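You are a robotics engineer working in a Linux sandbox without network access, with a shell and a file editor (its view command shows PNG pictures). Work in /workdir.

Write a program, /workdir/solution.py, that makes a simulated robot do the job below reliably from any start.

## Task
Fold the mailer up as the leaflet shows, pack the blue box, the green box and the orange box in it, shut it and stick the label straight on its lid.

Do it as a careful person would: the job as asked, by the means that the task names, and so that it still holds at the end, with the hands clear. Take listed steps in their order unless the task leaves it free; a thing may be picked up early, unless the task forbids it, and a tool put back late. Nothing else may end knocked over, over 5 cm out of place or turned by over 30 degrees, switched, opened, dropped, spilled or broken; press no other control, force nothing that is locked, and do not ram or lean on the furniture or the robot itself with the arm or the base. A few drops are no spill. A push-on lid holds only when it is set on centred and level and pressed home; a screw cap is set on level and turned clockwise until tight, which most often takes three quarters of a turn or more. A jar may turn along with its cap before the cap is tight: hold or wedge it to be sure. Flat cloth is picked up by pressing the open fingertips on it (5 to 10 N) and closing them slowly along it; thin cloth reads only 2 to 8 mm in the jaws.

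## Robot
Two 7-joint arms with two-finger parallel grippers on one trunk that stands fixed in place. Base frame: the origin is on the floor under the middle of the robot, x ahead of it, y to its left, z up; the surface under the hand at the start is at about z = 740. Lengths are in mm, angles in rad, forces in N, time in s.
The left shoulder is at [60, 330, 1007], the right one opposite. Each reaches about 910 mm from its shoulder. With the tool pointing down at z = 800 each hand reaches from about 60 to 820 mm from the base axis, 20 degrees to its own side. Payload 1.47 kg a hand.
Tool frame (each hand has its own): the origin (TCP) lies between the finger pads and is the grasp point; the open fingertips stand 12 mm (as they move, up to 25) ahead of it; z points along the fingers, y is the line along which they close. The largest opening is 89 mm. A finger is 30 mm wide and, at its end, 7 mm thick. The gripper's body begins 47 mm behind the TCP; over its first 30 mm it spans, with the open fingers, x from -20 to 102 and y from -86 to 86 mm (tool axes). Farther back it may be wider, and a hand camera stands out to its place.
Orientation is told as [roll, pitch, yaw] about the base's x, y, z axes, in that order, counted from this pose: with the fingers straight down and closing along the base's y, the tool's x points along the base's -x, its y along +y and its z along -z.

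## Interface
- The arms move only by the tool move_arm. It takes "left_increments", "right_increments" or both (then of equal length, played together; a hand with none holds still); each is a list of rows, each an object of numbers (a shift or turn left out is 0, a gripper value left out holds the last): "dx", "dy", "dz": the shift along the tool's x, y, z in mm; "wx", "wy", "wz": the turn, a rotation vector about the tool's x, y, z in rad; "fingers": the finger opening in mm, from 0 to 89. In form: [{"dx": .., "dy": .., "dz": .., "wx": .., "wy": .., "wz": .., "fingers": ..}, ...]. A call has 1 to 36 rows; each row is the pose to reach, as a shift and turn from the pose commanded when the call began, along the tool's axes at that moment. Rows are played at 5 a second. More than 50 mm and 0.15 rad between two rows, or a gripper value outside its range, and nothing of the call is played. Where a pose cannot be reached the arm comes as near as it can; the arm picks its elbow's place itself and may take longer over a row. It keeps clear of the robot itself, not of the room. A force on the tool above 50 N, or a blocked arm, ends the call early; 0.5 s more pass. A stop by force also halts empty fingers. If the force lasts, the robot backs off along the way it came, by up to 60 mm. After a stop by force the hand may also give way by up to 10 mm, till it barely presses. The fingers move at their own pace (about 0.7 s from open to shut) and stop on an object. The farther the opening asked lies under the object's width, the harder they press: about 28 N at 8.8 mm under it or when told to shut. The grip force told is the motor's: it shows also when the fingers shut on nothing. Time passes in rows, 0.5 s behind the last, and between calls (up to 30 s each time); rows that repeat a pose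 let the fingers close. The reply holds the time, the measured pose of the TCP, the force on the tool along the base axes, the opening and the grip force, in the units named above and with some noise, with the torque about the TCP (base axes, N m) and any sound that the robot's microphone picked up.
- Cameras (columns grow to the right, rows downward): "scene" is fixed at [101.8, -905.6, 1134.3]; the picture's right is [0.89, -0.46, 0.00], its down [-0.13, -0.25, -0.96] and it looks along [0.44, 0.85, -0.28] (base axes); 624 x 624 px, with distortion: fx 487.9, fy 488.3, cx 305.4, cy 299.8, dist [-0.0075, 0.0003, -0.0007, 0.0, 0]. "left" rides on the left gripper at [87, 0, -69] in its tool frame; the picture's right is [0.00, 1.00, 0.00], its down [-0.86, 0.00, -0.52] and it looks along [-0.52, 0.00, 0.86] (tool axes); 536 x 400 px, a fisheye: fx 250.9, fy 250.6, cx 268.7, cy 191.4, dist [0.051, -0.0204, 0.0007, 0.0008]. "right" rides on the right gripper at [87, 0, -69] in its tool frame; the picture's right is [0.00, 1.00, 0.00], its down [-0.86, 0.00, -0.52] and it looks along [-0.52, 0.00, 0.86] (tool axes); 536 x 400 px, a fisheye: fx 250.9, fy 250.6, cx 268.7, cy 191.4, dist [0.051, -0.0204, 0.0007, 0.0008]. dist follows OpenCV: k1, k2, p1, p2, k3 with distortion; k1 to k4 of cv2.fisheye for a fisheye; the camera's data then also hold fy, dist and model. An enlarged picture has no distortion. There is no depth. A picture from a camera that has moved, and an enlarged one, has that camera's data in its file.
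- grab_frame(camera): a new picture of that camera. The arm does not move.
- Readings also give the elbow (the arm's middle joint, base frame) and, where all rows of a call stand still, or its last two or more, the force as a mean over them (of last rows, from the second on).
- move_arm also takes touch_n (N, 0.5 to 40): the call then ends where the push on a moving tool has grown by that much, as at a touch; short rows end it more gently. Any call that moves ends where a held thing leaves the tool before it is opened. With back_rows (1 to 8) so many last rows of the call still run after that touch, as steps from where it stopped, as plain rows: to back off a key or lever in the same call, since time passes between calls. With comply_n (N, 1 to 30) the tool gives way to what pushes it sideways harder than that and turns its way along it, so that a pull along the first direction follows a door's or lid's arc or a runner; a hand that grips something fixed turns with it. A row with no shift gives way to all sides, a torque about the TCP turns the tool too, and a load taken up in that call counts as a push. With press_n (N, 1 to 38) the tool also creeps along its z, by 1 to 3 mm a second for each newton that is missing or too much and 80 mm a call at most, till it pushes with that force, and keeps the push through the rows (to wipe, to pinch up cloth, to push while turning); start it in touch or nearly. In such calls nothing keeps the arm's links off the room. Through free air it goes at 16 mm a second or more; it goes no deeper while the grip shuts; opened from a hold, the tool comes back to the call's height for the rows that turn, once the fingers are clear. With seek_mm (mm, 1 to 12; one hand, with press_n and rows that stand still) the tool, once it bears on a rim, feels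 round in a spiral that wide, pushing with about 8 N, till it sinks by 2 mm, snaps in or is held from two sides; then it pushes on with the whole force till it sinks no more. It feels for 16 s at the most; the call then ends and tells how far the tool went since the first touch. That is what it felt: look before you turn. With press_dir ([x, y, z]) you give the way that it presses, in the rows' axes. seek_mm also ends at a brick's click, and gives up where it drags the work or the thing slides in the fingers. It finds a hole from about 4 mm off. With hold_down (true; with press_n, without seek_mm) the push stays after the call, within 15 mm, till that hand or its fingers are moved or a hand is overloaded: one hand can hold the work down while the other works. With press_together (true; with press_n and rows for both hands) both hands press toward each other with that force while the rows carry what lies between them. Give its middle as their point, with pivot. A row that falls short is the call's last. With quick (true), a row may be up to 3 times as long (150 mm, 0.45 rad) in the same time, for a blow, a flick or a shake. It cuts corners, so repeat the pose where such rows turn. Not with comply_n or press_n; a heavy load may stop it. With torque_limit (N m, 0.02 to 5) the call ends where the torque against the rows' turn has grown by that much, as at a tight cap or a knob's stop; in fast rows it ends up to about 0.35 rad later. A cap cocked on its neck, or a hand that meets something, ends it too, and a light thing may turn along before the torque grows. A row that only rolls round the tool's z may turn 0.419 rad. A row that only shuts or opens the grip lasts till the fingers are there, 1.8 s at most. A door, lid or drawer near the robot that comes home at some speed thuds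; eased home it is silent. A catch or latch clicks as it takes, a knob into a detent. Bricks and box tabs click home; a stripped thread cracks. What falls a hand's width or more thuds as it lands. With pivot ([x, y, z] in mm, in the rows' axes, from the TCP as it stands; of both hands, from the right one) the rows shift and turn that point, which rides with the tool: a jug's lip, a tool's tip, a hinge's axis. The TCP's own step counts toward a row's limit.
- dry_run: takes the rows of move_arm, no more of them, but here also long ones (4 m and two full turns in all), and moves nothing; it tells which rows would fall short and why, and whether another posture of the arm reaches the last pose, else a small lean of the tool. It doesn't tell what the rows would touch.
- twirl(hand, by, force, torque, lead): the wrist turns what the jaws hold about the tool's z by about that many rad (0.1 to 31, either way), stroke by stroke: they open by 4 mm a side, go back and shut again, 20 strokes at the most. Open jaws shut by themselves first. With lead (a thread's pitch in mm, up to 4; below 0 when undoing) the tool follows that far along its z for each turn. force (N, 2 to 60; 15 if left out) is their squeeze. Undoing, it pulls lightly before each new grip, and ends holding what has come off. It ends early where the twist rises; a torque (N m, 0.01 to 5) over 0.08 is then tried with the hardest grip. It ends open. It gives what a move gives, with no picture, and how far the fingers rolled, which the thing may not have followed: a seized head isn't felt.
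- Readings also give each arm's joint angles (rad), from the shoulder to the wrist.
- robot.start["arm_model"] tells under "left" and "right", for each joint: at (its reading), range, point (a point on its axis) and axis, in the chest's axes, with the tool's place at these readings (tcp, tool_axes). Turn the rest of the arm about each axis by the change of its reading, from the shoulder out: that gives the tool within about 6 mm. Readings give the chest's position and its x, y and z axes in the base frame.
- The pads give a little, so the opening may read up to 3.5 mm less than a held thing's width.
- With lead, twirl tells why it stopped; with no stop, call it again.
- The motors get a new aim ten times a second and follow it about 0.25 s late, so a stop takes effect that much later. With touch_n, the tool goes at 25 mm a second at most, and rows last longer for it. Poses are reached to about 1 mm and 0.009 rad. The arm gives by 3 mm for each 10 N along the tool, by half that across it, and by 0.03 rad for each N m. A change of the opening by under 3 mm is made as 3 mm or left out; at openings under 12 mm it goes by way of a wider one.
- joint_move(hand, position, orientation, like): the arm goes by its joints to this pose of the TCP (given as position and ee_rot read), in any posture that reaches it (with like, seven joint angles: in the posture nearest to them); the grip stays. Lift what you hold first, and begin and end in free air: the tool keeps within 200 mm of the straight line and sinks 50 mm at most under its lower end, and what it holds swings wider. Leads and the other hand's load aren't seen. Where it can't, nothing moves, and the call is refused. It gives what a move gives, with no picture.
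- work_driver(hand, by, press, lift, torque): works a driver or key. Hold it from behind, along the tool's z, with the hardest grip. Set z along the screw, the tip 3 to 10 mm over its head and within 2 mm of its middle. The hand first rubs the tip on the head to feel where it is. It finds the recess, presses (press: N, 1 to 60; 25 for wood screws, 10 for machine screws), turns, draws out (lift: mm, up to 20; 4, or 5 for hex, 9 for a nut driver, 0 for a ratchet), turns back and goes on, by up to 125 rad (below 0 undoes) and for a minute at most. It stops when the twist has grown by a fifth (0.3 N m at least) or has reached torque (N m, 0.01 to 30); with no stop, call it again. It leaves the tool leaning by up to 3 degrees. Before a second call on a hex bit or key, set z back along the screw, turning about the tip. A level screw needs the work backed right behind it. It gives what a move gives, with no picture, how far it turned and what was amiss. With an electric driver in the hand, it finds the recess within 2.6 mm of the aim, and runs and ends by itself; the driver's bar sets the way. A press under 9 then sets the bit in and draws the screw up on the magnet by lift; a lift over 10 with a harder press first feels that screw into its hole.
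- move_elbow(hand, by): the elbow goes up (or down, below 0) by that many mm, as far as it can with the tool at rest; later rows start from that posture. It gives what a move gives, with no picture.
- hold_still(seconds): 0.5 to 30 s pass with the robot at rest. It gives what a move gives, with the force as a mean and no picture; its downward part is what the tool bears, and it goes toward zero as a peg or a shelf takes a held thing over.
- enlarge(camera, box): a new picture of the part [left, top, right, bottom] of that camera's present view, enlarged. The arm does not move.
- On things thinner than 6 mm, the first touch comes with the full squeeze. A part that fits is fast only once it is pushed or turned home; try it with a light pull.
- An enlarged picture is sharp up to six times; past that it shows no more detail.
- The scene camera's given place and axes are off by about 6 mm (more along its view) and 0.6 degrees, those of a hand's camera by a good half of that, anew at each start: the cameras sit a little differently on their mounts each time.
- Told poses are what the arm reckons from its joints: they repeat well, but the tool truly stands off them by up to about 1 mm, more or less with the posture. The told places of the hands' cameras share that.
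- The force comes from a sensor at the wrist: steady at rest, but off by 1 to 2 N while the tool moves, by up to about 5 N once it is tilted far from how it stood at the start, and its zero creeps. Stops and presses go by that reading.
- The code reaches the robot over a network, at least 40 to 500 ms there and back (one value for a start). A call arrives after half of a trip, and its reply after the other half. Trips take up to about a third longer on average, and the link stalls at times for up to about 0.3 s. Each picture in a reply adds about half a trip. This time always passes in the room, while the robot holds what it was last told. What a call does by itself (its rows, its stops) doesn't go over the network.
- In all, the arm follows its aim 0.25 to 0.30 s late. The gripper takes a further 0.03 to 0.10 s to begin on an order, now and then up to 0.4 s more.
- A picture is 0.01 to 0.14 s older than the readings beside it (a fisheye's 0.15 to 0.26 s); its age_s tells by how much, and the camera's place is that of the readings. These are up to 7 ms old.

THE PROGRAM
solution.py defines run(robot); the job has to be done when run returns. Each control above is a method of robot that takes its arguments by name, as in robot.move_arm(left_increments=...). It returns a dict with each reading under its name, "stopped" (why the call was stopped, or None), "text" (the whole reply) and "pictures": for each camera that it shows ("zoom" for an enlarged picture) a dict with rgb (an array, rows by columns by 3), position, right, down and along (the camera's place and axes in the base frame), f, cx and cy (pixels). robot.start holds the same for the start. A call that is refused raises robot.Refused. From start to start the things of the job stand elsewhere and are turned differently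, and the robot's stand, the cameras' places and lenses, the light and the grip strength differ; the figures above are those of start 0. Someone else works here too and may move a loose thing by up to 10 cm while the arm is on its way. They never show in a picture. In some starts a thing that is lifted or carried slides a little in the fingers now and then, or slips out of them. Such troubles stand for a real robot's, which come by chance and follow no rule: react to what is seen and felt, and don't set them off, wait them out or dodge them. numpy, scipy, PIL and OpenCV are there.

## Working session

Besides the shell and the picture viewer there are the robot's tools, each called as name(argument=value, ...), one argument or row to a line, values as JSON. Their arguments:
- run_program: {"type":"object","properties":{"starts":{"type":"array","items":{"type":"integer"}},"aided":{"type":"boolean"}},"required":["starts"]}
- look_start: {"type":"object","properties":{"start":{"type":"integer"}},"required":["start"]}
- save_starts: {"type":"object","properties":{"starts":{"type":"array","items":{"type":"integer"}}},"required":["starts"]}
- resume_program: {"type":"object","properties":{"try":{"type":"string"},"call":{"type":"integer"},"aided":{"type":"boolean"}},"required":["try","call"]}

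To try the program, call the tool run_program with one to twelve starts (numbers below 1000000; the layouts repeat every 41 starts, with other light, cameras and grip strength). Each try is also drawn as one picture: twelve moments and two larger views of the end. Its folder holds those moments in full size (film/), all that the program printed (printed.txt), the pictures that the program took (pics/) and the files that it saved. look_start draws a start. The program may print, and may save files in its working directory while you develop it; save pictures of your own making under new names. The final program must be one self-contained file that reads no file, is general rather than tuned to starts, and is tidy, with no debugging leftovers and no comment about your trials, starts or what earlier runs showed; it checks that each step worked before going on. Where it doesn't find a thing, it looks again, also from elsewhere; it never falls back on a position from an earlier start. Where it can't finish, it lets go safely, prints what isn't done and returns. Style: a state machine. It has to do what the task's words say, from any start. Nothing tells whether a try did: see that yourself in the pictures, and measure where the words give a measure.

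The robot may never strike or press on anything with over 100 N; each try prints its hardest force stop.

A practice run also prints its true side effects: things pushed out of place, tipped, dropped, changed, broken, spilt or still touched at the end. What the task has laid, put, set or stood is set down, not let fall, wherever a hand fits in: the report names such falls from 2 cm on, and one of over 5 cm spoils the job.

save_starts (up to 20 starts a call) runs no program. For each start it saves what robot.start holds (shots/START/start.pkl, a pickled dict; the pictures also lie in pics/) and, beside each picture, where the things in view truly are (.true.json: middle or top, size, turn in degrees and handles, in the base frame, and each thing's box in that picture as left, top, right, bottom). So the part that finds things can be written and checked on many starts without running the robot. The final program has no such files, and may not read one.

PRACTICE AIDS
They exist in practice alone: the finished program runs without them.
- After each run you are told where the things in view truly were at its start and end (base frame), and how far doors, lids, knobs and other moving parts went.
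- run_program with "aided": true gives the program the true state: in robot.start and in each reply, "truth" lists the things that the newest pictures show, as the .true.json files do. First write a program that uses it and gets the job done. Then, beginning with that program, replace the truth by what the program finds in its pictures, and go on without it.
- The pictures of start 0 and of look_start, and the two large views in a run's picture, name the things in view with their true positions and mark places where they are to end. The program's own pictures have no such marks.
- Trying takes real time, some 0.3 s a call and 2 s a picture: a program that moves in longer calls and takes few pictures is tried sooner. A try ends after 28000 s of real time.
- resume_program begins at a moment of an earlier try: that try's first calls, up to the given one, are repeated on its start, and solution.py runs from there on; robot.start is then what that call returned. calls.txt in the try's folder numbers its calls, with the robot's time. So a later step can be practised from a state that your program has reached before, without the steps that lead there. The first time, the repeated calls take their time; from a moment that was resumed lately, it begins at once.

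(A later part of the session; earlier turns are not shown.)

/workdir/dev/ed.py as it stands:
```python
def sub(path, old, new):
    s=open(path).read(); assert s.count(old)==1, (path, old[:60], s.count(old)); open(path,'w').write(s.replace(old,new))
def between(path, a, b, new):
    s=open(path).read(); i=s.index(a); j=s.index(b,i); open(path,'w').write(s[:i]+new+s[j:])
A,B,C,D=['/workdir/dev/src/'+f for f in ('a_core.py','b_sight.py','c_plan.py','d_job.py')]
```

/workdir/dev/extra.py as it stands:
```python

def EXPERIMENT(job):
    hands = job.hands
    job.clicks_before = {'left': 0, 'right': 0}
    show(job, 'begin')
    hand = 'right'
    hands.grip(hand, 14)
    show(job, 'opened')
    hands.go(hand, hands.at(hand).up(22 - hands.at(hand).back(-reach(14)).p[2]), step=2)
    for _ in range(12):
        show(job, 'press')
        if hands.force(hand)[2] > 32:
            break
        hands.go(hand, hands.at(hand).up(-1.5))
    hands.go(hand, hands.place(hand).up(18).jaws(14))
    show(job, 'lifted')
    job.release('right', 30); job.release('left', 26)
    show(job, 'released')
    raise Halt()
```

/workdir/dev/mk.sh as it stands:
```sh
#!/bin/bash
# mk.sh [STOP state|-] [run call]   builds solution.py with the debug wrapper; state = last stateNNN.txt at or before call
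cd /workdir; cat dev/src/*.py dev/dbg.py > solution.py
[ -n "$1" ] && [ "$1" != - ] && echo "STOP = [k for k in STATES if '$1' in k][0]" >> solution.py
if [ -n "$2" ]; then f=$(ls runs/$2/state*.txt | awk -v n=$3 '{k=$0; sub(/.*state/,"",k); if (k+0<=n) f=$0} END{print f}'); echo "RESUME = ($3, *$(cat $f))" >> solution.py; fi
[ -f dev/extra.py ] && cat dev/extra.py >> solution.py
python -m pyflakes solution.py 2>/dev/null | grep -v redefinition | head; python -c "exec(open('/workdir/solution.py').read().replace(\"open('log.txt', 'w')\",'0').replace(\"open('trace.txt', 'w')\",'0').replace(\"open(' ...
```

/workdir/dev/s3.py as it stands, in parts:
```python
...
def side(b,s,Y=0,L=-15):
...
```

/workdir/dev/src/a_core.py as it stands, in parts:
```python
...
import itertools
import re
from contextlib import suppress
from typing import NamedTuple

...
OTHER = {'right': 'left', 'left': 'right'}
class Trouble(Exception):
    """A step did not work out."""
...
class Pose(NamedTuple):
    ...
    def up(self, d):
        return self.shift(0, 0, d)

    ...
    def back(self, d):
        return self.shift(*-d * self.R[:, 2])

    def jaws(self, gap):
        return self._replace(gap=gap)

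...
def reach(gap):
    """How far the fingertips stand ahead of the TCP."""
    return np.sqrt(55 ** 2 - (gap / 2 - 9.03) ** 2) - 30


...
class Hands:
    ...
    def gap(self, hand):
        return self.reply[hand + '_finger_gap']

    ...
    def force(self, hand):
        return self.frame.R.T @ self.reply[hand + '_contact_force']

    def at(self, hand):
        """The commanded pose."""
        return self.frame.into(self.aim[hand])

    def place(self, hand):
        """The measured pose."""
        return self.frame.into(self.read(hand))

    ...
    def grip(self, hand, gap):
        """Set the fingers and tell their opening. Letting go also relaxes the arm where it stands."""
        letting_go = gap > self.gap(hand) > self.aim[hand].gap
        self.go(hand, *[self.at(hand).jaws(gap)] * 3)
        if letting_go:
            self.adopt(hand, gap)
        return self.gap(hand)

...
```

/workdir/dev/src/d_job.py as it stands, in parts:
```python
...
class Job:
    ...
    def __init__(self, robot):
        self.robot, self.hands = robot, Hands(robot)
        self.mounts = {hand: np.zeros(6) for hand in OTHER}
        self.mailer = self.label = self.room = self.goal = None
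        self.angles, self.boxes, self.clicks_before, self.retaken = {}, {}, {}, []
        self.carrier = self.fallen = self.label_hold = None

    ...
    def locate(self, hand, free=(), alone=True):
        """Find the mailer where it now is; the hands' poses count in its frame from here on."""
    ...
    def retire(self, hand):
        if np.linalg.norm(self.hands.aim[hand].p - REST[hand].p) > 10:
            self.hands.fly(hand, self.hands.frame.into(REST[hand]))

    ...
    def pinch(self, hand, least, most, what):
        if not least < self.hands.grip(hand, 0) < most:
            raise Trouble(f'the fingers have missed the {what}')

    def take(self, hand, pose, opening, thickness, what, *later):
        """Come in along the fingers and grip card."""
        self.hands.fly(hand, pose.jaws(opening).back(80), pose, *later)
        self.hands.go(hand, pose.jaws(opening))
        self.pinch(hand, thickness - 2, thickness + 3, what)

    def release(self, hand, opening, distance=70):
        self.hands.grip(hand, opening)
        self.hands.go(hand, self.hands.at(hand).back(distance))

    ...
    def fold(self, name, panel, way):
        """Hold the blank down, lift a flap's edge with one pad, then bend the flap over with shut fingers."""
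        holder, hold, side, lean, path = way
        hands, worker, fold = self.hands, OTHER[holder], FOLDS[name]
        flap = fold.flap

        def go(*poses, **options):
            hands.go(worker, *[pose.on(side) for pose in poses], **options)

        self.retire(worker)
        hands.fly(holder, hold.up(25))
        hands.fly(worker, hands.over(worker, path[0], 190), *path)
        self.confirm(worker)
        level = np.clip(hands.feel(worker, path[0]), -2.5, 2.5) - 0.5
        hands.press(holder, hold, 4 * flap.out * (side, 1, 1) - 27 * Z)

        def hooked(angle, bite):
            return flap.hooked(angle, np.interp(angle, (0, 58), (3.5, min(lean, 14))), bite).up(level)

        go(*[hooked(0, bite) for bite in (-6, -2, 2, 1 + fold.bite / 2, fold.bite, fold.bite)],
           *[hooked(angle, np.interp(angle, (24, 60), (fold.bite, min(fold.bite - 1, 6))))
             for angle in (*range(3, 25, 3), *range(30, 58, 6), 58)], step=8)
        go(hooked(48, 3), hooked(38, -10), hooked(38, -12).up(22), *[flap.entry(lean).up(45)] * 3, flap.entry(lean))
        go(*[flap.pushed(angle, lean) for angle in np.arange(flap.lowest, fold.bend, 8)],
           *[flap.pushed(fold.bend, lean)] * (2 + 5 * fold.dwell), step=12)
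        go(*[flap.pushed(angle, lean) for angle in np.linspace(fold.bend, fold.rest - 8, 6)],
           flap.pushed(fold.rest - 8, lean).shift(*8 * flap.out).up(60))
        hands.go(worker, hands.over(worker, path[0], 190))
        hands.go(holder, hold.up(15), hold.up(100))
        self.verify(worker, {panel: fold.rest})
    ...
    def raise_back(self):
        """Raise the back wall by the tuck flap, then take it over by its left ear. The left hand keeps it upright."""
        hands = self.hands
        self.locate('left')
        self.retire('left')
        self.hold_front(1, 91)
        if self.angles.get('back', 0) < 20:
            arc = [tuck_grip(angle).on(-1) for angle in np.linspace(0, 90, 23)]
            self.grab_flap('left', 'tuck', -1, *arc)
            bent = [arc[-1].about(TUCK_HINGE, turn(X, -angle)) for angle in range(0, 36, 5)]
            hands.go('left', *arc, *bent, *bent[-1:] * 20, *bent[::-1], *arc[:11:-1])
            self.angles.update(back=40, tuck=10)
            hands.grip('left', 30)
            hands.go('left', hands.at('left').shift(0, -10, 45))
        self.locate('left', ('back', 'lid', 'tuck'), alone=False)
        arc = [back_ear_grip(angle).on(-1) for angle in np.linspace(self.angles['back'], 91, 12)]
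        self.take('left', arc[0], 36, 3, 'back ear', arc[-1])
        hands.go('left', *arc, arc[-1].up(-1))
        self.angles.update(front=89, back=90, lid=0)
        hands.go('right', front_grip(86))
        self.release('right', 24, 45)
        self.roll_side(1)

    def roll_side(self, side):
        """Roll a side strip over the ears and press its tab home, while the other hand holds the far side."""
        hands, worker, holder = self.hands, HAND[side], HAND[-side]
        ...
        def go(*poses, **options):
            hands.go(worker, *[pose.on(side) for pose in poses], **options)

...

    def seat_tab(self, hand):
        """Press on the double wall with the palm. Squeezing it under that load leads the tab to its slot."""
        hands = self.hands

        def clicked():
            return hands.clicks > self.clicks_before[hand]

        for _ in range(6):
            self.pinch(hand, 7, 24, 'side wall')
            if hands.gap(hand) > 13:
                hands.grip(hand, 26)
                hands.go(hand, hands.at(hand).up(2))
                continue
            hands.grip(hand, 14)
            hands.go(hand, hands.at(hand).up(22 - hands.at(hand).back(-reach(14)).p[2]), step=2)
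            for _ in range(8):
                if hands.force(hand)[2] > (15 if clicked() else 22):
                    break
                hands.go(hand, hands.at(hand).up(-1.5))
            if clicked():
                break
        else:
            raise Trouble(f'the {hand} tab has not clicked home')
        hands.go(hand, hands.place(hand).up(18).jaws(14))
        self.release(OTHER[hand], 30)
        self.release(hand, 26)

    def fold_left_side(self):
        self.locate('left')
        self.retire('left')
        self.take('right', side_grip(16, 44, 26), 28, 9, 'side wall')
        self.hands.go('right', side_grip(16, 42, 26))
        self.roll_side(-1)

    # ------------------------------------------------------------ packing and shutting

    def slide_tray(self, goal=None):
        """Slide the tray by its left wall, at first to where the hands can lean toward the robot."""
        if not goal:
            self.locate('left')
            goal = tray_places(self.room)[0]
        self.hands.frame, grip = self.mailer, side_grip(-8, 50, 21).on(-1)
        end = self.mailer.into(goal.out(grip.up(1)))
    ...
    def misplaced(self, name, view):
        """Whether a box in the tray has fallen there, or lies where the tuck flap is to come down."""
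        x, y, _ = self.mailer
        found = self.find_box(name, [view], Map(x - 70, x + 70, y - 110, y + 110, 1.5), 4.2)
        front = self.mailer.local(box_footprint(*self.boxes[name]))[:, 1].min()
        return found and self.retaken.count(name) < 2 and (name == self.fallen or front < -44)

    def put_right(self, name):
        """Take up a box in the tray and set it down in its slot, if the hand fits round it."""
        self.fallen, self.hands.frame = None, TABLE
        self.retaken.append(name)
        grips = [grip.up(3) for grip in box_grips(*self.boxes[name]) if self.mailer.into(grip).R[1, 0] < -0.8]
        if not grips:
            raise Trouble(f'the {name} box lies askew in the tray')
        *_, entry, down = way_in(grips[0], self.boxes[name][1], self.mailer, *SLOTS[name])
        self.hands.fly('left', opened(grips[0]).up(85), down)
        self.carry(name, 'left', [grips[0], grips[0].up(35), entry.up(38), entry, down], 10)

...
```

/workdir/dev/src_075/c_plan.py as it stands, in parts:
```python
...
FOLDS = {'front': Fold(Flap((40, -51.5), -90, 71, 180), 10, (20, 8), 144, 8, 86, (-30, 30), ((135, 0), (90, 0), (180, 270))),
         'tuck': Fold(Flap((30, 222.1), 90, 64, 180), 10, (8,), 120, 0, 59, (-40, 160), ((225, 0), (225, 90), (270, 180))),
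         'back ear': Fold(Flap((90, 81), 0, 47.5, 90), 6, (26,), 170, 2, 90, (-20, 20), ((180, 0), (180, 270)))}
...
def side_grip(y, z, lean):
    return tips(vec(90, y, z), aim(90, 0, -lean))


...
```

```bash
cd /workdir && cat runs/077_start1051/log.txt | cut -c1-230; for s in 1051 1053 1050 1043 1054; do grep -E "rwt" runs/076_start$s/log.txt | sed -E 's/^(.{0,24}).*(l?wt=[0-9]+)?.*(rwt=[0-9]+).*/\1 \3/' | tr '\n' ';'; echo; done
```

```text
begin #387 clicks 0 lbe=90 lfe=90 liw=88 low=90 lwt=91 rbe=90 rfe=90 riw=99 row=90 rwt=82 [405.0, 95.0, -91.0] ('r', [89.9, 17.8, 43.1], [1, 0, 6], 9.6) ('l', [-88.2, 15.5, 38.1], [-2, -1, 1], 13.7)
opened #389 clicks 0 lbe=90 lfe=90 liw=88 low=90 lwt=91 rbe=90 rfe=90 riw=99 row=90 rwt=80 [405.0, 93.0, -91.0] ('r', [90.5, 17.7, 43.0], [0, 0, -1], 13.7) ('l', [-87.6, 15.3, 38.1], [0, 0, 1], 13.7)
press #391 clicks 0 lbe=90 lfe=90 liw=88 low=90 lwt=91 rbe=90 rfe=90 riw=97 row=90 rwt=82 [405.0, 93.0, -91.0] ('r', [89.5, 17.2, 22.1], [3, -2, 8], 13.7) ('l', [-87.6, 15.2, 38.1], [0, 0, 1], 13.7)
press #393 clicks 0 lbe=90 lfe=89 liw=88 low=90 lwt=91 rbe=90 rfe=90 riw=94 row=90 rwt=85 [405.0, 93.0, -91.0] ('r', [89.1, 17.2, 21.7], [2, -1, 9], 13.7) ('l', [-87.6, 15.1, 38.1], [0, 0, 2], 13.7)
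press #395 clicks 0 lbe=90 lfe=89 liw=88 low=90 lwt=91 rbe=90 rfe=90 riw=93 row=90 rwt=87 [405.0, 93.0, -91.0] ('r', [89.1, 17.3, 21.4], [3, -2, 12], 13.7) ('l', [-87.6, 15.1, 38.1], [0, 0, 2], 13.7)
press #397 clicks 0 lbe=90 lfe=89 liw=88 low=90 lwt=91 rbe=90 rfe=90 riw=91 row=90 rwt=88 [405.0, 93.0, -91.0] ('r', [89.0, 17.3, 21.2], [4, -2, 14], 13.7) ('l', [-87.6, 15.1, 38.2], [0, -1, 2], 13.7)
press #399 clicks 0 lbe=90 lfe=90 liw=88 low=90 lwt=91 rbe=90 rfe=90 riw=89 row=90 rwt=90 [405.0, 93.0, -91.0] ('r', [88.8, 17.3, 20.9], [5, -3, 16], 13.7) ('l', [-87.6, 15.1, 38.2], [0, 0, 2], 13.7)
press #401 clicks 0 lbe=90 lfe=90 liw=88 low=90 lwt=91 rbe=90 rfe=90 riw=88 row=90 rwt=92 [405.0, 93.0, -91.0] ('r', [88.7, 17.3, 20.5], [6, -3, 19], 14.0) ('l', [-87.6, 15.0, 38.2], [0, 0, 2], 13.7)
press #403 clicks 0 lbe=90 lfe=90 liw=88 low=90 lwt=91 rbe=90 rfe=90 riw=86 row=90 rwt=94 [405.0, 93.0, -91.0] ('r', [88.4, 17.3, 20.3], [5, -3, 22], 14.0) ('l', [-87.7, 15.0, 38.2], [0, 0, 1], 13.7)
press #405 clicks 0 lbe=90 lfe=90 liw=88 low=90 lwt=91 rbe=90 rfe=90 riw=85 row=90 rwt=94 [405.0, 93.0, -91.0] ('r', [88.3, 17.4, 20.2], [6, -4, 25], 14.0) ('l', [-87.7, 15.0, 38.2], [-1, 0, 2], 13.7)
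press #407 clicks 0 lbe=90 lfe=90 liw=88 low=90 lwt=91 rbe=90 rfe=90 riw=85 row=90 rwt=94 [405.0, 93.0, -91.0] ('r', [88.2, 17.4, 20.1], [7, -5, 27], 14.0) ('l', [-87.7, 15.0, 38.2], [-1, 0, 1], 13.7)
press #409 clicks 0 lbe=90 lfe=90 liw=88 low=90 lwt=91 rbe=90 rfe=90 riw=85 row=90 rwt=94 [405.0, 93.0, -91.0] ('r', [87.9, 17.4, 19.7], [8, -6, 30], 14.4) ('l', [-87.8, 15.0, 38.2], [-1, 0, 1], 13.7)
press #411 clicks 0 lbe=90 lfe=90 liw=88 low=90 lwt=91 rbe=90 rfe=90 riw=85 row=90 rwt=94 [405.0, 93.0, -91.0] ('r', [87.7, 17.5, 19.5], [9, -6, 34], 14.4) ('l', [-87.8, 14.9, 38.3], [-1, 0, 1], 13.7)
lifted #413 clicks 0 lbe=90 lfe=90 liw=88 low=90 lwt=91 rbe=90 rfe=90 riw=85 row=90 rwt=94 [406.0, 93.0, -91.0] ('r', [88.7, 16.0, 34.0], [1, 0, -2], 13.7) ('l', [-87.8, 15.2, 38.1], [-1, -1, 1], 13.7)
released #418 clicks 0 lfe=89 liw=89 low=90 lwt=91 rfe=90 riw=85 row=90 rwt=94 [406.0, 92.0, -91.0] ('r', [88.2, -13.6, 98.0], [0, 0, -1], 29.6) ('l', [-88.7, -15.0, 101.5], [0, 0, 1], 25.6)
END t969 #418 {'blue': [-281, 189, 8, -89], 'green': [-212, 250, 8, 91], 'orange': [-282, 310, 8, 91], 'label': [449, -18, 60, -1]}
nd lock the right side # rwt=82;lock the left side #354- rwt=81;pack the boxes #407-435  rwt=81;pack the boxes #463-491  rwt=80;pack the boxes #491-502  rwt=80;fold in the tuck flap #5 rwt=80;fold in the right wing # rwt=80;take the label #615-630  rwt=80;stick the label on #630- rwt=80;
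nd lock the right side # rwt=84;lock the left side #358- rwt=84;pack the boxes #410-438  rwt=84;pack the boxes #473-502  rwt=84;pack the boxes #502-513  rwt=84;fold in the tuck flap #5 rwt=83;fold in the right wing # rwt=83;take the label #626-642  rwt=82;stick the label on #642- rwt=82;
nd lock the right side # rwt=82;lock the left side #339- rwt=80;pack the boxes #392-420  rwt=80;pack the boxes #448-476  rwt=80;pack the boxes #476-487  rwt=80;fold in the tuck flap #4 rwt=80;fold in the right wing # rwt=80;take the label #600-616  rwt=79;stick the label on #616- rwt=79;
nd lock the right side # rwt=83;lock the left side #372- rwt=82;pack the boxes #425-453  rwt=82;pack the boxes #481-510  rwt=82;pack the boxes #510-521  rwt=82;fold in the tuck flap #5 rwt=82;fold in the right wing # rwt=81;take the label #634-650  rwt=80;stick the label on #650- rwt=80;
nd lock the right side # rwt=90;lock the left side #347- rwt=89;pack the boxes #399-428  rwt=89;pack the boxes #457-485  rwt=89;pack the boxes #485-496  rwt=89;fold in the tuck flap #4 rwt=89;fold in the right wing # rwt=89;take the label #609-625  rwt=88;stick the label on #625- rwt=88;
```

```bash
cd /workdir/dev && rm extra.py && python - <<'EOF'
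from ed import *
between(D, "    def seat_tab(self, hand):", "    # ------------------------------------------------------------ packing and shutting", '''    def clicked(self, hand):
        return self.hands.clicks > self.clicks_before[hand]

    def bear_on_wall(self, hand):
        """Loosen the fingers and press on a double wall with the palm, harder as long as its tab has not clicked."""
        hands = self.hands
        hands.grip(hand, 14)
        hands.go(hand, hands.at(hand).up(22 - hands.at(hand).back(-reach(14)).p[2]), step=2)
        for _ in range(8):
            if hands.force(hand)[2] > (15 if self.clicked(hand) else 22):
                break
            hands.go(hand, hands.at(hand).up(-1.5))
        if self.clicked(hand):
            hands.go(hand, hands.place(hand).up(18).jaws(14))

    def seat_tab(self, hand):
        """Squeeze the double wall and press on it by turns: a squeeze under that load leads the tab to its slot."""
        hands = self.hands
        for _ in range(6):
            self.pinch(hand, 7, 24, 'side wall')
            if hands.gap(hand) > 13:
                hands.grip(hand, 26)
                hands.go(hand, hands.at(hand).up(2))
                continue
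            self.bear_on_wall(hand)
            if self.clicked(hand):
                return
        raise Trouble(f'the {hand} tab has not clicked home')

    def fold_left_side(self):
        """Lock the left side. With both long walls drawn upright by that, the right side can be pressed fully down."""
        self.locate('left')
        self.retire('left')
        self.take('right', side_grip(16, 44, 26), 28, 9, 'side wall')
        self.hands.go('right', side_grip(16, 42, 26))
        self.roll_side(-1)
        self.bear_on_wall('right')
        self.release('right', 26)
        self.release('left', 26)

''')
sub(D, '''        self.roll_side(1)
''', '''        self.roll_side(1)
        self.release('left', 30)
        self.release('right', 26)
''')
EOF
cd ..; for s in 1043 1049; do grep -n -B22 "PRINT" runs/076_start$s/trace.txt | cut -c1-190; echo; done
```

```text
103-#88 t185 j retire:1324 l* p[-399.5, 144.9, 339.5] F[0, 0, 0] g0.0/17 r p[40.2, -93.9, 190.1] F[0, 0, 0] g70.4/0 [-0.5, -0.6, 0.1, 2.3, 0.0, 1.5, 2.7]
104-#89 t186 m retire:1324 l* p[-397.5, 144.1, 340.9] F[0, 0, 0] g88.7/0 r p[40.3, -93.9, 190.1] F[0, 0, 0] g70.4/0
105-#90 t188 m look:1215 l p[-397.7, 144.0, 340.9] F[0, 0, 0] g88.7/0 r* p[40.3, -94.5, 320.0] F[0, 0, 1] g70.4/0
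106-#91 t190 m look:1215 l p[-397.5, 144.1, 340.8] F[0, 0, 0] g88.7/0 r* p[48.2, -78.3, 305.0] F[0, 0, 0] g88.7/0
107-#92 t191 m view:1208 l p[-397.5, 144.1, 340.8] F[0, 0, 0] g88.7/0 r* p[48.2, -78.3, 305.2] F[0, 0, 0] g88.7/0
108-## look #93 True 0.75 215 err [0.4, 0.2, 0.4]  
109-## agree -0.99 of 636
110-##   agree -0.99 of 636
111-#94 t193 m look:1215 l p[-395.9, 151.0, 340.8] F[0, 0, 0] g88.7/0 r* p[41.7, -89.0, 319.4] F[0, 0, 0] g88.7/0
112-#95 t196 m look:1215 l p[-395.9, 151.0, 340.8] F[0, 0, 0] g88.7/0 r* p[-20.9, -122.9, 305.4] F[0, 0, 0] g88.7/0
113-#96 t197 m view:1208 l p[-395.9, 151.0, 340.8] F[0, 0, 0] g88.7/0 r* p[-20.9, -122.7, 305.6] F[0, 0, 0] g88.7/0
114-## look #97 True 0.75 208 err [0.9, 0.7, 0.4]  
115-## agree -0.99 of 634
116-##   agree -0.99 of 634
117-#98 t198 m look:1215 l p[-396.2, 150.7, 340.8] F[0, 0, 0] g88.7/0 r* p[-21.3, -123.4, 319.6] F[0, 0, 0] g88.7/0
118-#99 t205 j look:1215 l p[-396.3, 150.7, 340.8] F[0, 0, 0] g88.7/0 r* p[-99.6, -114.7, 319.8] F[0, 0, 0] g88.7/0 [0.1, 0.4, 0.9, 1.4, -0.3, 1.5, -2.7]
119-#100 t206 m look:1215 l p[-396.2, 150.6, 340.9] F[0, 0, 0] g88.7/0 r* p[-99.7, -114.9, 305.9] F[0, 0, 0] g88.7/0
120-#101 t208 m view:1208 l p[-396.3, 150.7, 340.8] F[0, 0, 0] g88.7/0 r* p[-99.5, -114.9, 305.9] F[0, 0, 0] g88.7/0
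121-## look #102 True 0.75 213 err [0.5, 0.5, 0.3]  
122-## agree -0.99 of 627
123-##   agree -0.99 of 627
124-## wall and the tuck flap #61-103 t208 F26  [586, 104, -34]
125:## PRINT Trying to fold the front wall and the tuck flap: the fold has not taken.

185-#164 t312 m look:1215 l* p[-41.7, 227.6, 319.6] F[0, 0, 0] g69.9/0 r p[541.4, -70.6, 339.5] F[0, 0, 0] g88.8/0
186-#165 t318 j look:1215 l* p[-99.2, -146.3, 320.0] F[0, 0, 0] g69.9/0 r p[541.6, -70.8, 339.5] F[0, 0, 0] g88.8/0 [-1.6, 1.3, 2.7, 2.6, -0.6, 1.6, -2.4]
187-#166 t319 m look:1215 l* p[-99.6, -147.0, 256.7] F[0, 0, 1] g88.8/0 r p[541.6, -70.8, 339.5] F[0, 0, 0] g88.8/0
188-#167 t320 m view:1208 l* p[-99.5, -146.9, 257.1] F[0, 0, 1] g88.8/0 r p[541.6, -70.8, 339.5] F[0, 0, 0] g88.8/0
189-## look #168 True 0.75 341 err [0.5, 3.3, -0.3]  fw=83
190-## agree -1.00 of 486
191-##   agree -1.00 of 486
192-#169 t322 m look:1215 l* p[-98.9, -148.4, 320.1] F[0, 0, 0] g88.8/0 r p[542.3, -70.1, 339.6] F[0, 0, 0] g88.8/0
193-#170 t328 j look:1215 l* p[-183.2, -44.0, 319.9] F[-1, 0, 1] g88.8/0 r p[542.2, -70.1, 339.5] F[0, 0, 0] g88.8/0 [-0.1, -0.7, 0.0, 2.4, 0.3, 1.4, 1.8]
194-#171 t330 m look:1215 l* p[-182.6, -44.1, 256.8] F[0, 0, 1] g88.8/0 r p[542.3, -70.1, 339.5] F[0, 0, 0] g88.8/0
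195-#172 t331 m view:1208 l* p[-182.6, -44.1, 257.1] F[-1, 0, 1] g88.8/0 r p[542.3, -70.1, 339.5] F[0, 0, 0] g88.8/0
196-## look #173 True 0.75 308 err [-0.6, -1.3, -0.8]  fw=83
197-## agree -0.77 of 252
198-##   agree -0.77 of 252
199-#174 t332 m look:1215 l* p[-181.2, -41.1, 320.1] F[-1, 0, 0] g88.8/0 r p[543.8, -60.8, 339.5] F[0, 0, 0] g88.8/0
200-#175 t338 j look:1215 l* p[-57.3, -79.2, 319.9] F[0, 0, 0] g88.8/0 r p[544.0, -60.9, 339.5] F[0, 0, 0] g88.8/0 [1.4, -0.7, -0.6, 2.3, -0.4, 1.5, -2.7]
201-#176 t339 m look:1215 l* p[-58.0, -78.2, 305.6] F[0, 0, 0] g88.8/0 r p[543.9, -60.9, 339.5] F[0, 0, 0] g88.8/0
202-#177 t340 m view:1208 l* p[-57.9, -78.3, 305.7] F[0, 0, 0] g88.8/0 r p[543.9, -60.9, 339.5] F[0, 0, 0] g88.8/0
203-## look #178 True 0.75 309 err [0.9, 2.7, -0.2]  fw=83
204-## agree -0.90 of 174
205-##   agree -0.90 of 174
206-## wall and the tuck flap #135-179 t340 F26 fw=83 [400, 94, -89]
207:## PRINT Trying to fold the front wall and the tuck flap: the fold has not taken.
```

```bash
cd /workdir; sed -n 84,103p runs/076_start1043/trace.txt | cut -c1-190; echo ...; sed -n 140,162p runs/076_start1043/trace.txt | cut -c1-190; echo; echo; sed -n 162,184p runs/076_start1049/trace.txt | cut -c1-190; echo ...;  sed -n 215,236p runs/076_start1049/trace.txt | cut -c1-190; grep -l "fold has not taken" runs/0[67]*/log.txt
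```

```text
#69 t142 m fold:1504 l p[-35.7, 37.4, 55.8] F[0, 0, 0] g0.0/17 r* p[39.8, -94.4, 190.6] F[0, 0, 0] g70.0/0
#70 t144 m view:1208 l p[-35.7, 37.4, 55.7] F[0, 0, 1] g0.0/17 r* p[39.8, -94.4, 190.5] F[0, 0, 0] g70.0/0
## look #71 True 0.75 214 err [-0.1, -0.1, 0.0]  
#72 t146 m fold:1506 l p[-33.5, 38.2, 55.8] F[0, 0, 0] g0.0/17 r* p[40.0, -94.3, 25.3] F[0, 0, 1] g70.0/0
#73 t148 m fold:1506 l p[-33.5, 38.2, 55.7] F[0, 0, 1] g0.0/17 r* p[40.1, -94.5, 21.3] F[0, 0, 1] g70.0/0 stopped in row 5 (right hand): the force on the tool changed by as much as was asked
#74 t149 m fold:1507 l* p[-37.4, 37.7, 36.5] F[0, 1, 1] g0.0/17 r p[40.1, -94.5, 21.3] F[0, 0, 1] g70.0/0
#75 t151 m fold:1507 l* p[-36.8, 36.9, 30.1] F[-5, -1, 14] g0.0/17 r p[39.9, -94.7, 21.4] F[0, 0, 0] g70.0/0
#76 t152 m fold:1507 l* p[-36.9, 36.8, 30.0] F[-5, 0, 21] g0.0/17 r p[39.9, -94.7, 21.5] F[0, 0, 0] g70.0/0
#77 t153 m fold:1507 l* p[-37.0, 36.8, 30.0] F[-4, 1, 23] g0.0/17 r p[39.9, -94.7, 21.5] F[0, 0, 0] g70.0/0
#78 t154 m fold:1507 l* p[-37.2, 36.8, 30.1] F[-2, 2, 25] g0.0/18 r p[39.9, -94.7, 21.5] F[0, 0, 0] g70.0/0
#79 t155 m fold:1507 l* p[-37.2, 36.7, 30.1] F[-1, 3, 26] g0.0/17 r p[39.9, -94.7, 21.5] F[0, 0, 0] g70.0/0
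#80 t160 m fold:1512 l p[-37.2, 37.2, 30.0] F[-1, 3, 26] g0.0/17 r* p[40.4, -56.5, 82.2] F[1, 0, 1] g70.0/0
#81 t162 m fold:1515 l p[-37.1, 37.1, 30.0] F[-1, 3, 26] g0.0/17 r* p[40.5, -142.1, 26.1] F[1, 0, 2] g0.0/18
#82 t170 m fold:1516 l p[-37.1, 37.1, 30.0] F[-1, 3, 26] g0.0/17 r* p[40.3, -21.4, 56.9] F[1, 0, 1] g0.0/17
#83 t176 m fold:1516 l p[-37.1, 36.9, 30.0] F[-1, 3, 26] g0.0/17 r* p[40.3, -21.4, 56.9] F[1, 0, 1] g0.0/18
#84 t178 m fold:1518 l p[-37.1, 36.9, 30.0] F[-1, 3, 26] g0.0/16 r* p[40.0, -90.8, 130.8] F[1, 0, 1] g0.0/17
#85 t180 m fold:1520 l p[-37.0, 37.0, 30.0] F[0, 3, 24] g0.0/17 r* p[39.5, -94.6, 190.8] F[0, 0, 0] g70.4/0
#86 t181 m fold:1521 l* p[-37.7, 36.9, 129.5] F[0, 0, 1] g0.0/16 r p[40.4, -94.1, 190.1] F[0, 0, 0] g70.4/0
#87 t183 m retire:1324 l* p[-37.6, 37.2, 320.5] F[0, 0, 0] g0.0/17 r p[40.4, -94.1, 190.0] F[0, 0, 0] g70.4/0
#88 t185 j retire:1324 l* p[-399.5, 144.9, 339.5] F[0, 0, 0] g0.0/17 r p[40.2, -93.9, 190.1] F[0, 0, 0] g70.4/0 [-0.5, -0.6, 0.1, 2.3, 0.0, 1.5, 2.7]
...
#118 t244 m fold:1507 l* p[-36.5, 36.7, 30.1] F[-5, -1, 15] g0.0/18 r p[39.6, -94.5, 21.4] F[0, 0, 0] g70.0/0
#119 t245 m fold:1507 l* p[-36.6, 36.6, 30.1] F[-5, 0, 20] g0.0/19 r p[39.6, -94.6, 21.5] F[0, 0, 1] g70.0/0
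#120 t246 m fold:1507 l* p[-36.7, 36.6, 30.0] F[-5, 1, 24] g0.0/18 r p[39.6, -94.6, 21.5] F[0, 0, 1] g70.0/0
#121 t247 m fold:1507 l* p[-36.8, 36.5, 30.0] F[-4, 1, 25] g0.0/17 r p[39.6, -94.6, 21.5] F[0, 0, 1] g70.0/0
#122 t248 m fold:1507 l* p[-36.9, 36.6, 30.1] F[-1, 2, 26] g0.0/17 r p[39.6, -94.6, 21.5] F[0, 0, 0] g70.0/0
#123 t253 m fold:1512 l p[-36.9, 37.2, 30.0] F[0, 3, 25] g0.0/17 r* p[40.6, -58.5, 80.4] F[1, -5, 2] g71.3/3
#124 t255 m fold:1515 l p[-36.9, 37.2, 30.0] F[0, 3, 25] g0.0/17 r* p[40.7, -142.4, 25.9] F[1, 0, 1] g0.0/17
#125 t263 m fold:1516 l p[-36.9, 37.2, 30.0] F[0, 3, 25] g0.0/17 r* p[39.8, -22.9, 58.1] F[0, -6, 4] g0.0/17
#126 t269 m fold:1516 l p[-36.9, 37.3, 30.0] F[0, 3, 25] g0.0/17 r* p[40.0, -22.8, 58.2] F[0, -6, 4] g0.0/17
#127 t272 m fold:1518 l p[-36.9, 37.3, 30.0] F[0, 3, 25] g0.0/17 r* p[40.5, -89.9, 131.2] F[1, 0, 1] g0.0/17
#128 t273 m fold:1520 l p[-36.9, 37.2, 30.0] F[0, 3, 26] g0.0/17 r* p[39.6, -94.9, 189.5] F[0, 0, 0] g70.4/0
#129 t275 m fold:1521 l* p[-37.6, 37.4, 130.5] F[0, 0, 0] g0.0/19 r p[39.7, -94.7, 188.5] F[0, 0, 0] g70.4/0
#130 t277 m retire:1324 l* p[-36.4, 37.6, 320.4] F[0, 0, 1] g0.0/19 r p[39.6, -94.8, 188.6] F[0, 0, 1] g70.4/0
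#131 t280 m retire:1324 l* p[-395.6, 152.4, 340.8] F[0, 0, 1] g88.7/0 r p[39.5, -94.7, 188.5] F[0, 0, 0] g70.4/0
#132 t281 m look:1215 l p[-395.4, 152.4, 340.8] F[0, 0, 1] g88.7/0 r* p[39.9, -94.9, 320.1] F[0, 0, 1] g70.4/0
#133 t284 m look:1215 l p[-395.3, 152.5, 340.7] F[0, 0, 1] g88.7/0 r* p[44.2, -80.0, 305.2] F[0, 0, 0] g88.7/0
#134 t286 m view:1208 l p[-395.3, 152.5, 340.7] F[0, 0, 1] g88.7/0 r* p[44.3, -79.9, 305.2] F[0, 0, 0] g88.7/0
## look #135 True 0.76 328 err [-0.0, -0.4, 0.3]  fw=82
## agree 1.00 of 636
## wall and the tuck flap #104-136 t286 F26 fw=82 [588, 105, -33]
#137 t288 m retire:1324 l p[-393.9, 157.6, 340.7] F[0, 0, 1] g88.7/0 r* p[38.4, -90.7, 319.9] F[0, 1, 0] g88.7/0
#138 t290 j retire:1324 l p[-393.9, 157.5, 340.7] F[0, 0, 1] g88.7/0 r* p[91.4, -600.9, 340.1] F[0, 0, 0] g88.7/0 [-0.5, -0.6, 0.1, 2.2, 0.0, 1.5, 2.7]
#139 t292 m retire:1324 l p[-394.0, 157.7, 340.7] F[0, 0, 1] g88.7/0 r* p[90.7, -600.1, 340.0] F[0, 0, 0] g88.7/0


## look #141 True 0.91 231 err [-0.6, 0.7, -0.5]  fw=83
#142 t267 m retire:1324 l* p[-107.6, -15.4, 319.7] F[0, 0, 0] g88.8/0 r p[544.5, -66.2, 340.3] F[0, 0, 0] g88.8/0
#143 t270 m retire:1324 l* p[-356.1, -56.2, 339.3] F[0, 0, 0] g88.8/0 r p[544.5, -66.2, 340.3] F[0, 0, 0] g88.8/0
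#144 t274 m fold:1503 l p[-356.3, -56.3, 339.3] F[0, 0, 0] g88.8/0 r* p[45.7, 149.8, 54.5] F[-1, 0, 0] g0.0/23
#145 t279 m fold:1504 l* p[-29.3, 259.0, 190.2] F[0, 0, 0] g69.9/0 r p[46.5, 149.5, 53.3] F[-1, 0, 0] g0.0/23
#146 t280 m view:1208 l* p[-29.4, 258.7, 190.1] F[0, 0, 0] g69.9/0 r p[46.5, 149.5, 53.3] F[-1, 0, 0] g0.0/22
## look #147 True 0.75 166 err [0.9, 2.5, -0.1]  fw=83
#148 t282 m fold:1506 l* p[-29.0, 259.1, 26.1] F[0, 0, 1] g69.9/0 r p[46.0, 147.5, 53.3] F[-1, 0, 0] g0.0/23
#149 t283 m fold:1506 l* p[-29.0, 258.9, 22.2] F[0, 0, 1] g69.9/0 r p[46.0, 147.5, 53.3] F[-1, 0, 0] g0.0/23 stopped in row 4 (left hand): the force on the tool changed by as much as was ask
#150 t285 m fold:1507 l p[-29.1, 259.0, 22.2] F[0, 0, 1] g69.9/0 r* p[47.4, 152.4, 36.5] F[-1, 0, 0] g0.0/23
#151 t286 m fold:1507 l p[-29.0, 258.8, 22.2] F[0, 0, 0] g69.9/0 r* p[46.7, 154.0, 29.6] F[2, -4, 11] g0.0/23
#152 t287 m fold:1507 l p[-29.0, 258.7, 22.4] F[0, 0, 0] g69.9/0 r* p[46.6, 154.2, 29.3] F[3, -6, 18] g0.0/23
#153 t288 m fold:1507 l p[-29.0, 258.6, 22.5] F[0, 0, 0] g69.9/0 r* p[46.7, 154.1, 29.2] F[4, -8, 22] g0.0/23
#154 t289 m fold:1507 l p[-29.0, 258.7, 22.4] F[0, 0, 0] g69.9/0 r* p[46.7, 154.0, 29.2] F[2, -6, 23] g0.0/22
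#155 t290 m fold:1507 l p[-29.0, 258.6, 22.5] F[0, 0, 0] g69.9/0 r* p[46.8, 153.9, 29.2] F[1, -6, 26] g0.0/23
#156 t294 m fold:1512 l* p[-30.3, 219.5, 73.8] F[0, 0, 0] g69.9/0 r p[46.8, 154.0, 29.2] F[1, -6, 25] g0.0/23
#157 t297 m fold:1515 l* p[-30.2, 302.9, 29.4] F[0, 0, 1] g0.0/22 r p[46.8, 154.0, 29.2] F[1, -6, 25] g0.0/23
#158 t300 m fold:1516 l* p[-29.9, 209.8, 66.7] F[0, 0, 0] g0.0/22 r p[46.8, 154.1, 29.2] F[1, -6, 25] g0.0/23
#159 t302 m fold:1518 l* p[-29.8, 280.5, 111.8] F[0, 0, 0] g0.0/22 r p[46.7, 154.1, 29.2] F[1, -6, 25] g0.0/23
#160 t304 m fold:1520 l* p[-30.7, 258.2, 190.6] F[0, 0, 0] g69.9/0 r p[46.7, 154.1, 29.2] F[2, -6, 25] g0.0/23
#161 t305 m fold:1521 l p[-30.7, 258.7, 190.1] F[0, 0, 0] g69.9/0 r* p[46.8, 151.8, 129.9] F[0, 0, 0] g0.0/22
#162 t307 m retire:1324 l p[-30.5, 258.6, 190.1] F[0, 0, 0] g69.9/0 r* p[47.8, 151.9, 321.0] F[0, 0, 0] g0.0/23
#163 t311 m retire:1324 l p[-30.4, 258.9, 190.1] F[0, 0, 0] g69.9/0 r* p[541.7, -70.8, 339.6] F[0, 0, 0] g88.8/0
...
#187 t357 m retire:1324 l* p[-356.2, -57.5, 340.0] F[0, 0, 0] g88.8/0 r p[543.1, -66.7, 339.5] F[0, 0, 0] g88.8/0
#188 t361 m fold:1503 l p[-356.2, -57.5, 340.1] F[0, 0, 0] g88.8/0 r* p[47.3, 152.9, 55.0] F[0, 0, 0] g0.0/23
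#189 t366 m fold:1504 l* p[-30.1, 258.9, 189.8] F[0, 0, 0] g69.9/0 r p[47.3, 153.1, 55.4] F[-1, 0, 0] g0.0/23
#190 t367 m view:1208 l* p[-30.3, 258.7, 189.7] F[0, 0, 0] g69.9/0 r p[47.3, 153.0, 55.4] F[-1, 0, 0] g0.0/22
## look #191 True 0.76 164 err [0.9, 2.8, -0.1]  fw=83
#192 t369 m fold:1506 l* p[-29.8, 258.2, 25.7] F[0, 0, 1] g69.9/0 r p[47.4, 151.1, 55.4] F[-1, 0, 0] g0.0/23
#193 t370 m fold:1506 l* p[-29.9, 258.6, 22.1] F[0, 0, 1] g69.9/0 r p[47.3, 151.1, 55.4] F[-1, 0, 1] g0.0/23 stopped in row 4 (left hand): the force on the tool changed by as much as was ask
#194 t371 m fold:1507 l p[-29.9, 258.7, 22.1] F[0, 0, 1] g69.9/0 r* p[47.5, 152.8, 35.9] F[0, 0, 0] g0.0/23
#195 t373 m fold:1507 l p[-29.8, 258.5, 22.2] F[0, 0, 0] g69.9/0 r* p[47.3, 154.2, 29.5] F[3, -4, 12] g0.0/23
#196 t374 m fold:1507 l p[-29.8, 258.4, 22.4] F[0, 0, 0] g69.9/0 r* p[47.0, 154.5, 29.3] F[3, -7, 18] g0.0/22
#197 t375 m fold:1507 l p[-29.8, 258.3, 22.4] F[0, 0, 0] g69.9/0 r* p[47.0, 154.4, 29.2] F[4, -8, 22] g0.0/23
#198 t375 m fold:1507 l p[-29.9, 258.4, 22.4] F[0, 0, 0] g69.9/0 r* p[47.1, 154.3, 29.2] F[2, -6, 23] g0.0/23
#199 t376 m fold:1507 l p[-29.8, 258.3, 22.4] F[0, 0, 0] g69.9/0 r* p[47.1, 154.3, 29.2] F[2, -6, 25] g0.0/22
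#200 t377 m fold:1507 l p[-29.9, 258.4, 22.4] F[0, 0, 0] g69.9/0 r* p[47.2, 154.1, 29.2] F[0, -4, 24] g0.0/22
#201 t382 m fold:1512 l* p[-29.6, 219.6, 73.3] F[0, -1, 0] g69.9/0 r p[46.8, 153.8, 29.1] F[0, -4, 24] g0.0/22
#202 t384 m fold:1515 l* p[-30.3, 302.9, 28.6] F[0, 0, 0] g0.0/22 r p[46.7, 153.8, 29.1] F[0, -5, 25] g0.0/23
#203 t388 m fold:1516 l* p[-30.5, 210.4, 66.9] F[0, 3, 0] g0.0/22 r p[46.7, 153.9, 29.1] F[0, -5, 25] g0.0/23
#204 t390 m fold:1518 l* p[-30.0, 280.8, 111.3] F[0, -1, 0] g0.0/23 r p[46.7, 153.9, 29.1] F[0, -4, 24] g0.0/23
#205 t391 m fold:1520 l* p[-29.7, 258.8, 191.2] F[0, 0, 0] g69.9/0 r p[46.7, 153.9, 29.1] F[0, -5, 25] g0.0/22
#206 t393 m fold:1521 l p[-29.8, 258.8, 190.9] F[0, 0, 0] g69.9/0 r* p[47.5, 152.9, 130.6] F[-1, 0, 0] g0.0/23
#207 t394 m retire:1324 l p[-29.8, 258.8, 190.8] F[0, 0, 0] g69.9/0 r* p[47.6, 152.6, 320.1] F[-1, 1, 0] g0.0/22
#208 t398 m retire:1324 l p[-29.6, 258.8, 190.9] F[0, 0, 0] g69.9/0 r* p[541.7, -72.5, 338.9] F[0, 0, 0] g88.8/0
runs/066_start24/log.txt
runs/076_start1043/log.txt
runs/076_start1049/log.txt
```

```bash
cd /workdir/dev && python - <<'EOF'
from ed import *
sub(D, '''        """Hold the blank down, lift a flap's edge with one pad, then bend the flap over with shut fingers."""
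        holder, hold, side, lean, path = way
        hands, worker, fold = self.hands, OTHER[holder], FOLDS[name]
        flap = fold.flap
''', '''        """Hold the blank down, lift a flap's edge with one pad, then bend the flap over with shut fingers.

        After each miss the pad bears on the edge a little harder.
        """
        holder, hold, side, lean, path = way
        hands, worker, fold = self.hands, OTHER[holder], FOLDS[name]
        flap, firm = fold.flap, fold.bite + 1.2 * self.tried[panel]
''')
sub(D, '''        go(*[hooked(0, bite) for bite in (-6, -2, 2, 1 + fold.bite / 2, fold.bite, fold.bite)],
           *[hooked(angle, np.interp(angle, (24, 60), (fold.bite, min(fold.bite - 1, 6))))
''', '''        self.tried[panel] += 1
        go(*[hooked(0, bite) for bite in (-6, -2, 2, 1 + firm / 2, firm, firm)],
           *[hooked(angle, np.interp(angle, (24, 60), (firm, min(firm - 1, 6))))
''')
sub(D, "self.angles, self.boxes, self.clicks_before, self.retaken = {}, {}, {}, []", "self.angles, self.boxes, self.clicks_before, self.tried = {}, {}, {}, Counter()")
sub(D, "self.retaken.count(name) < 2", "self.tried[name] < 2")
sub(D, "self.retaken.append(name)", "self.tried[name] += 1")
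sub(A, "import re\n", "import re\nfrom collections import Counter\n")
EOF
./mk.sh
```

```text
(no output)
```

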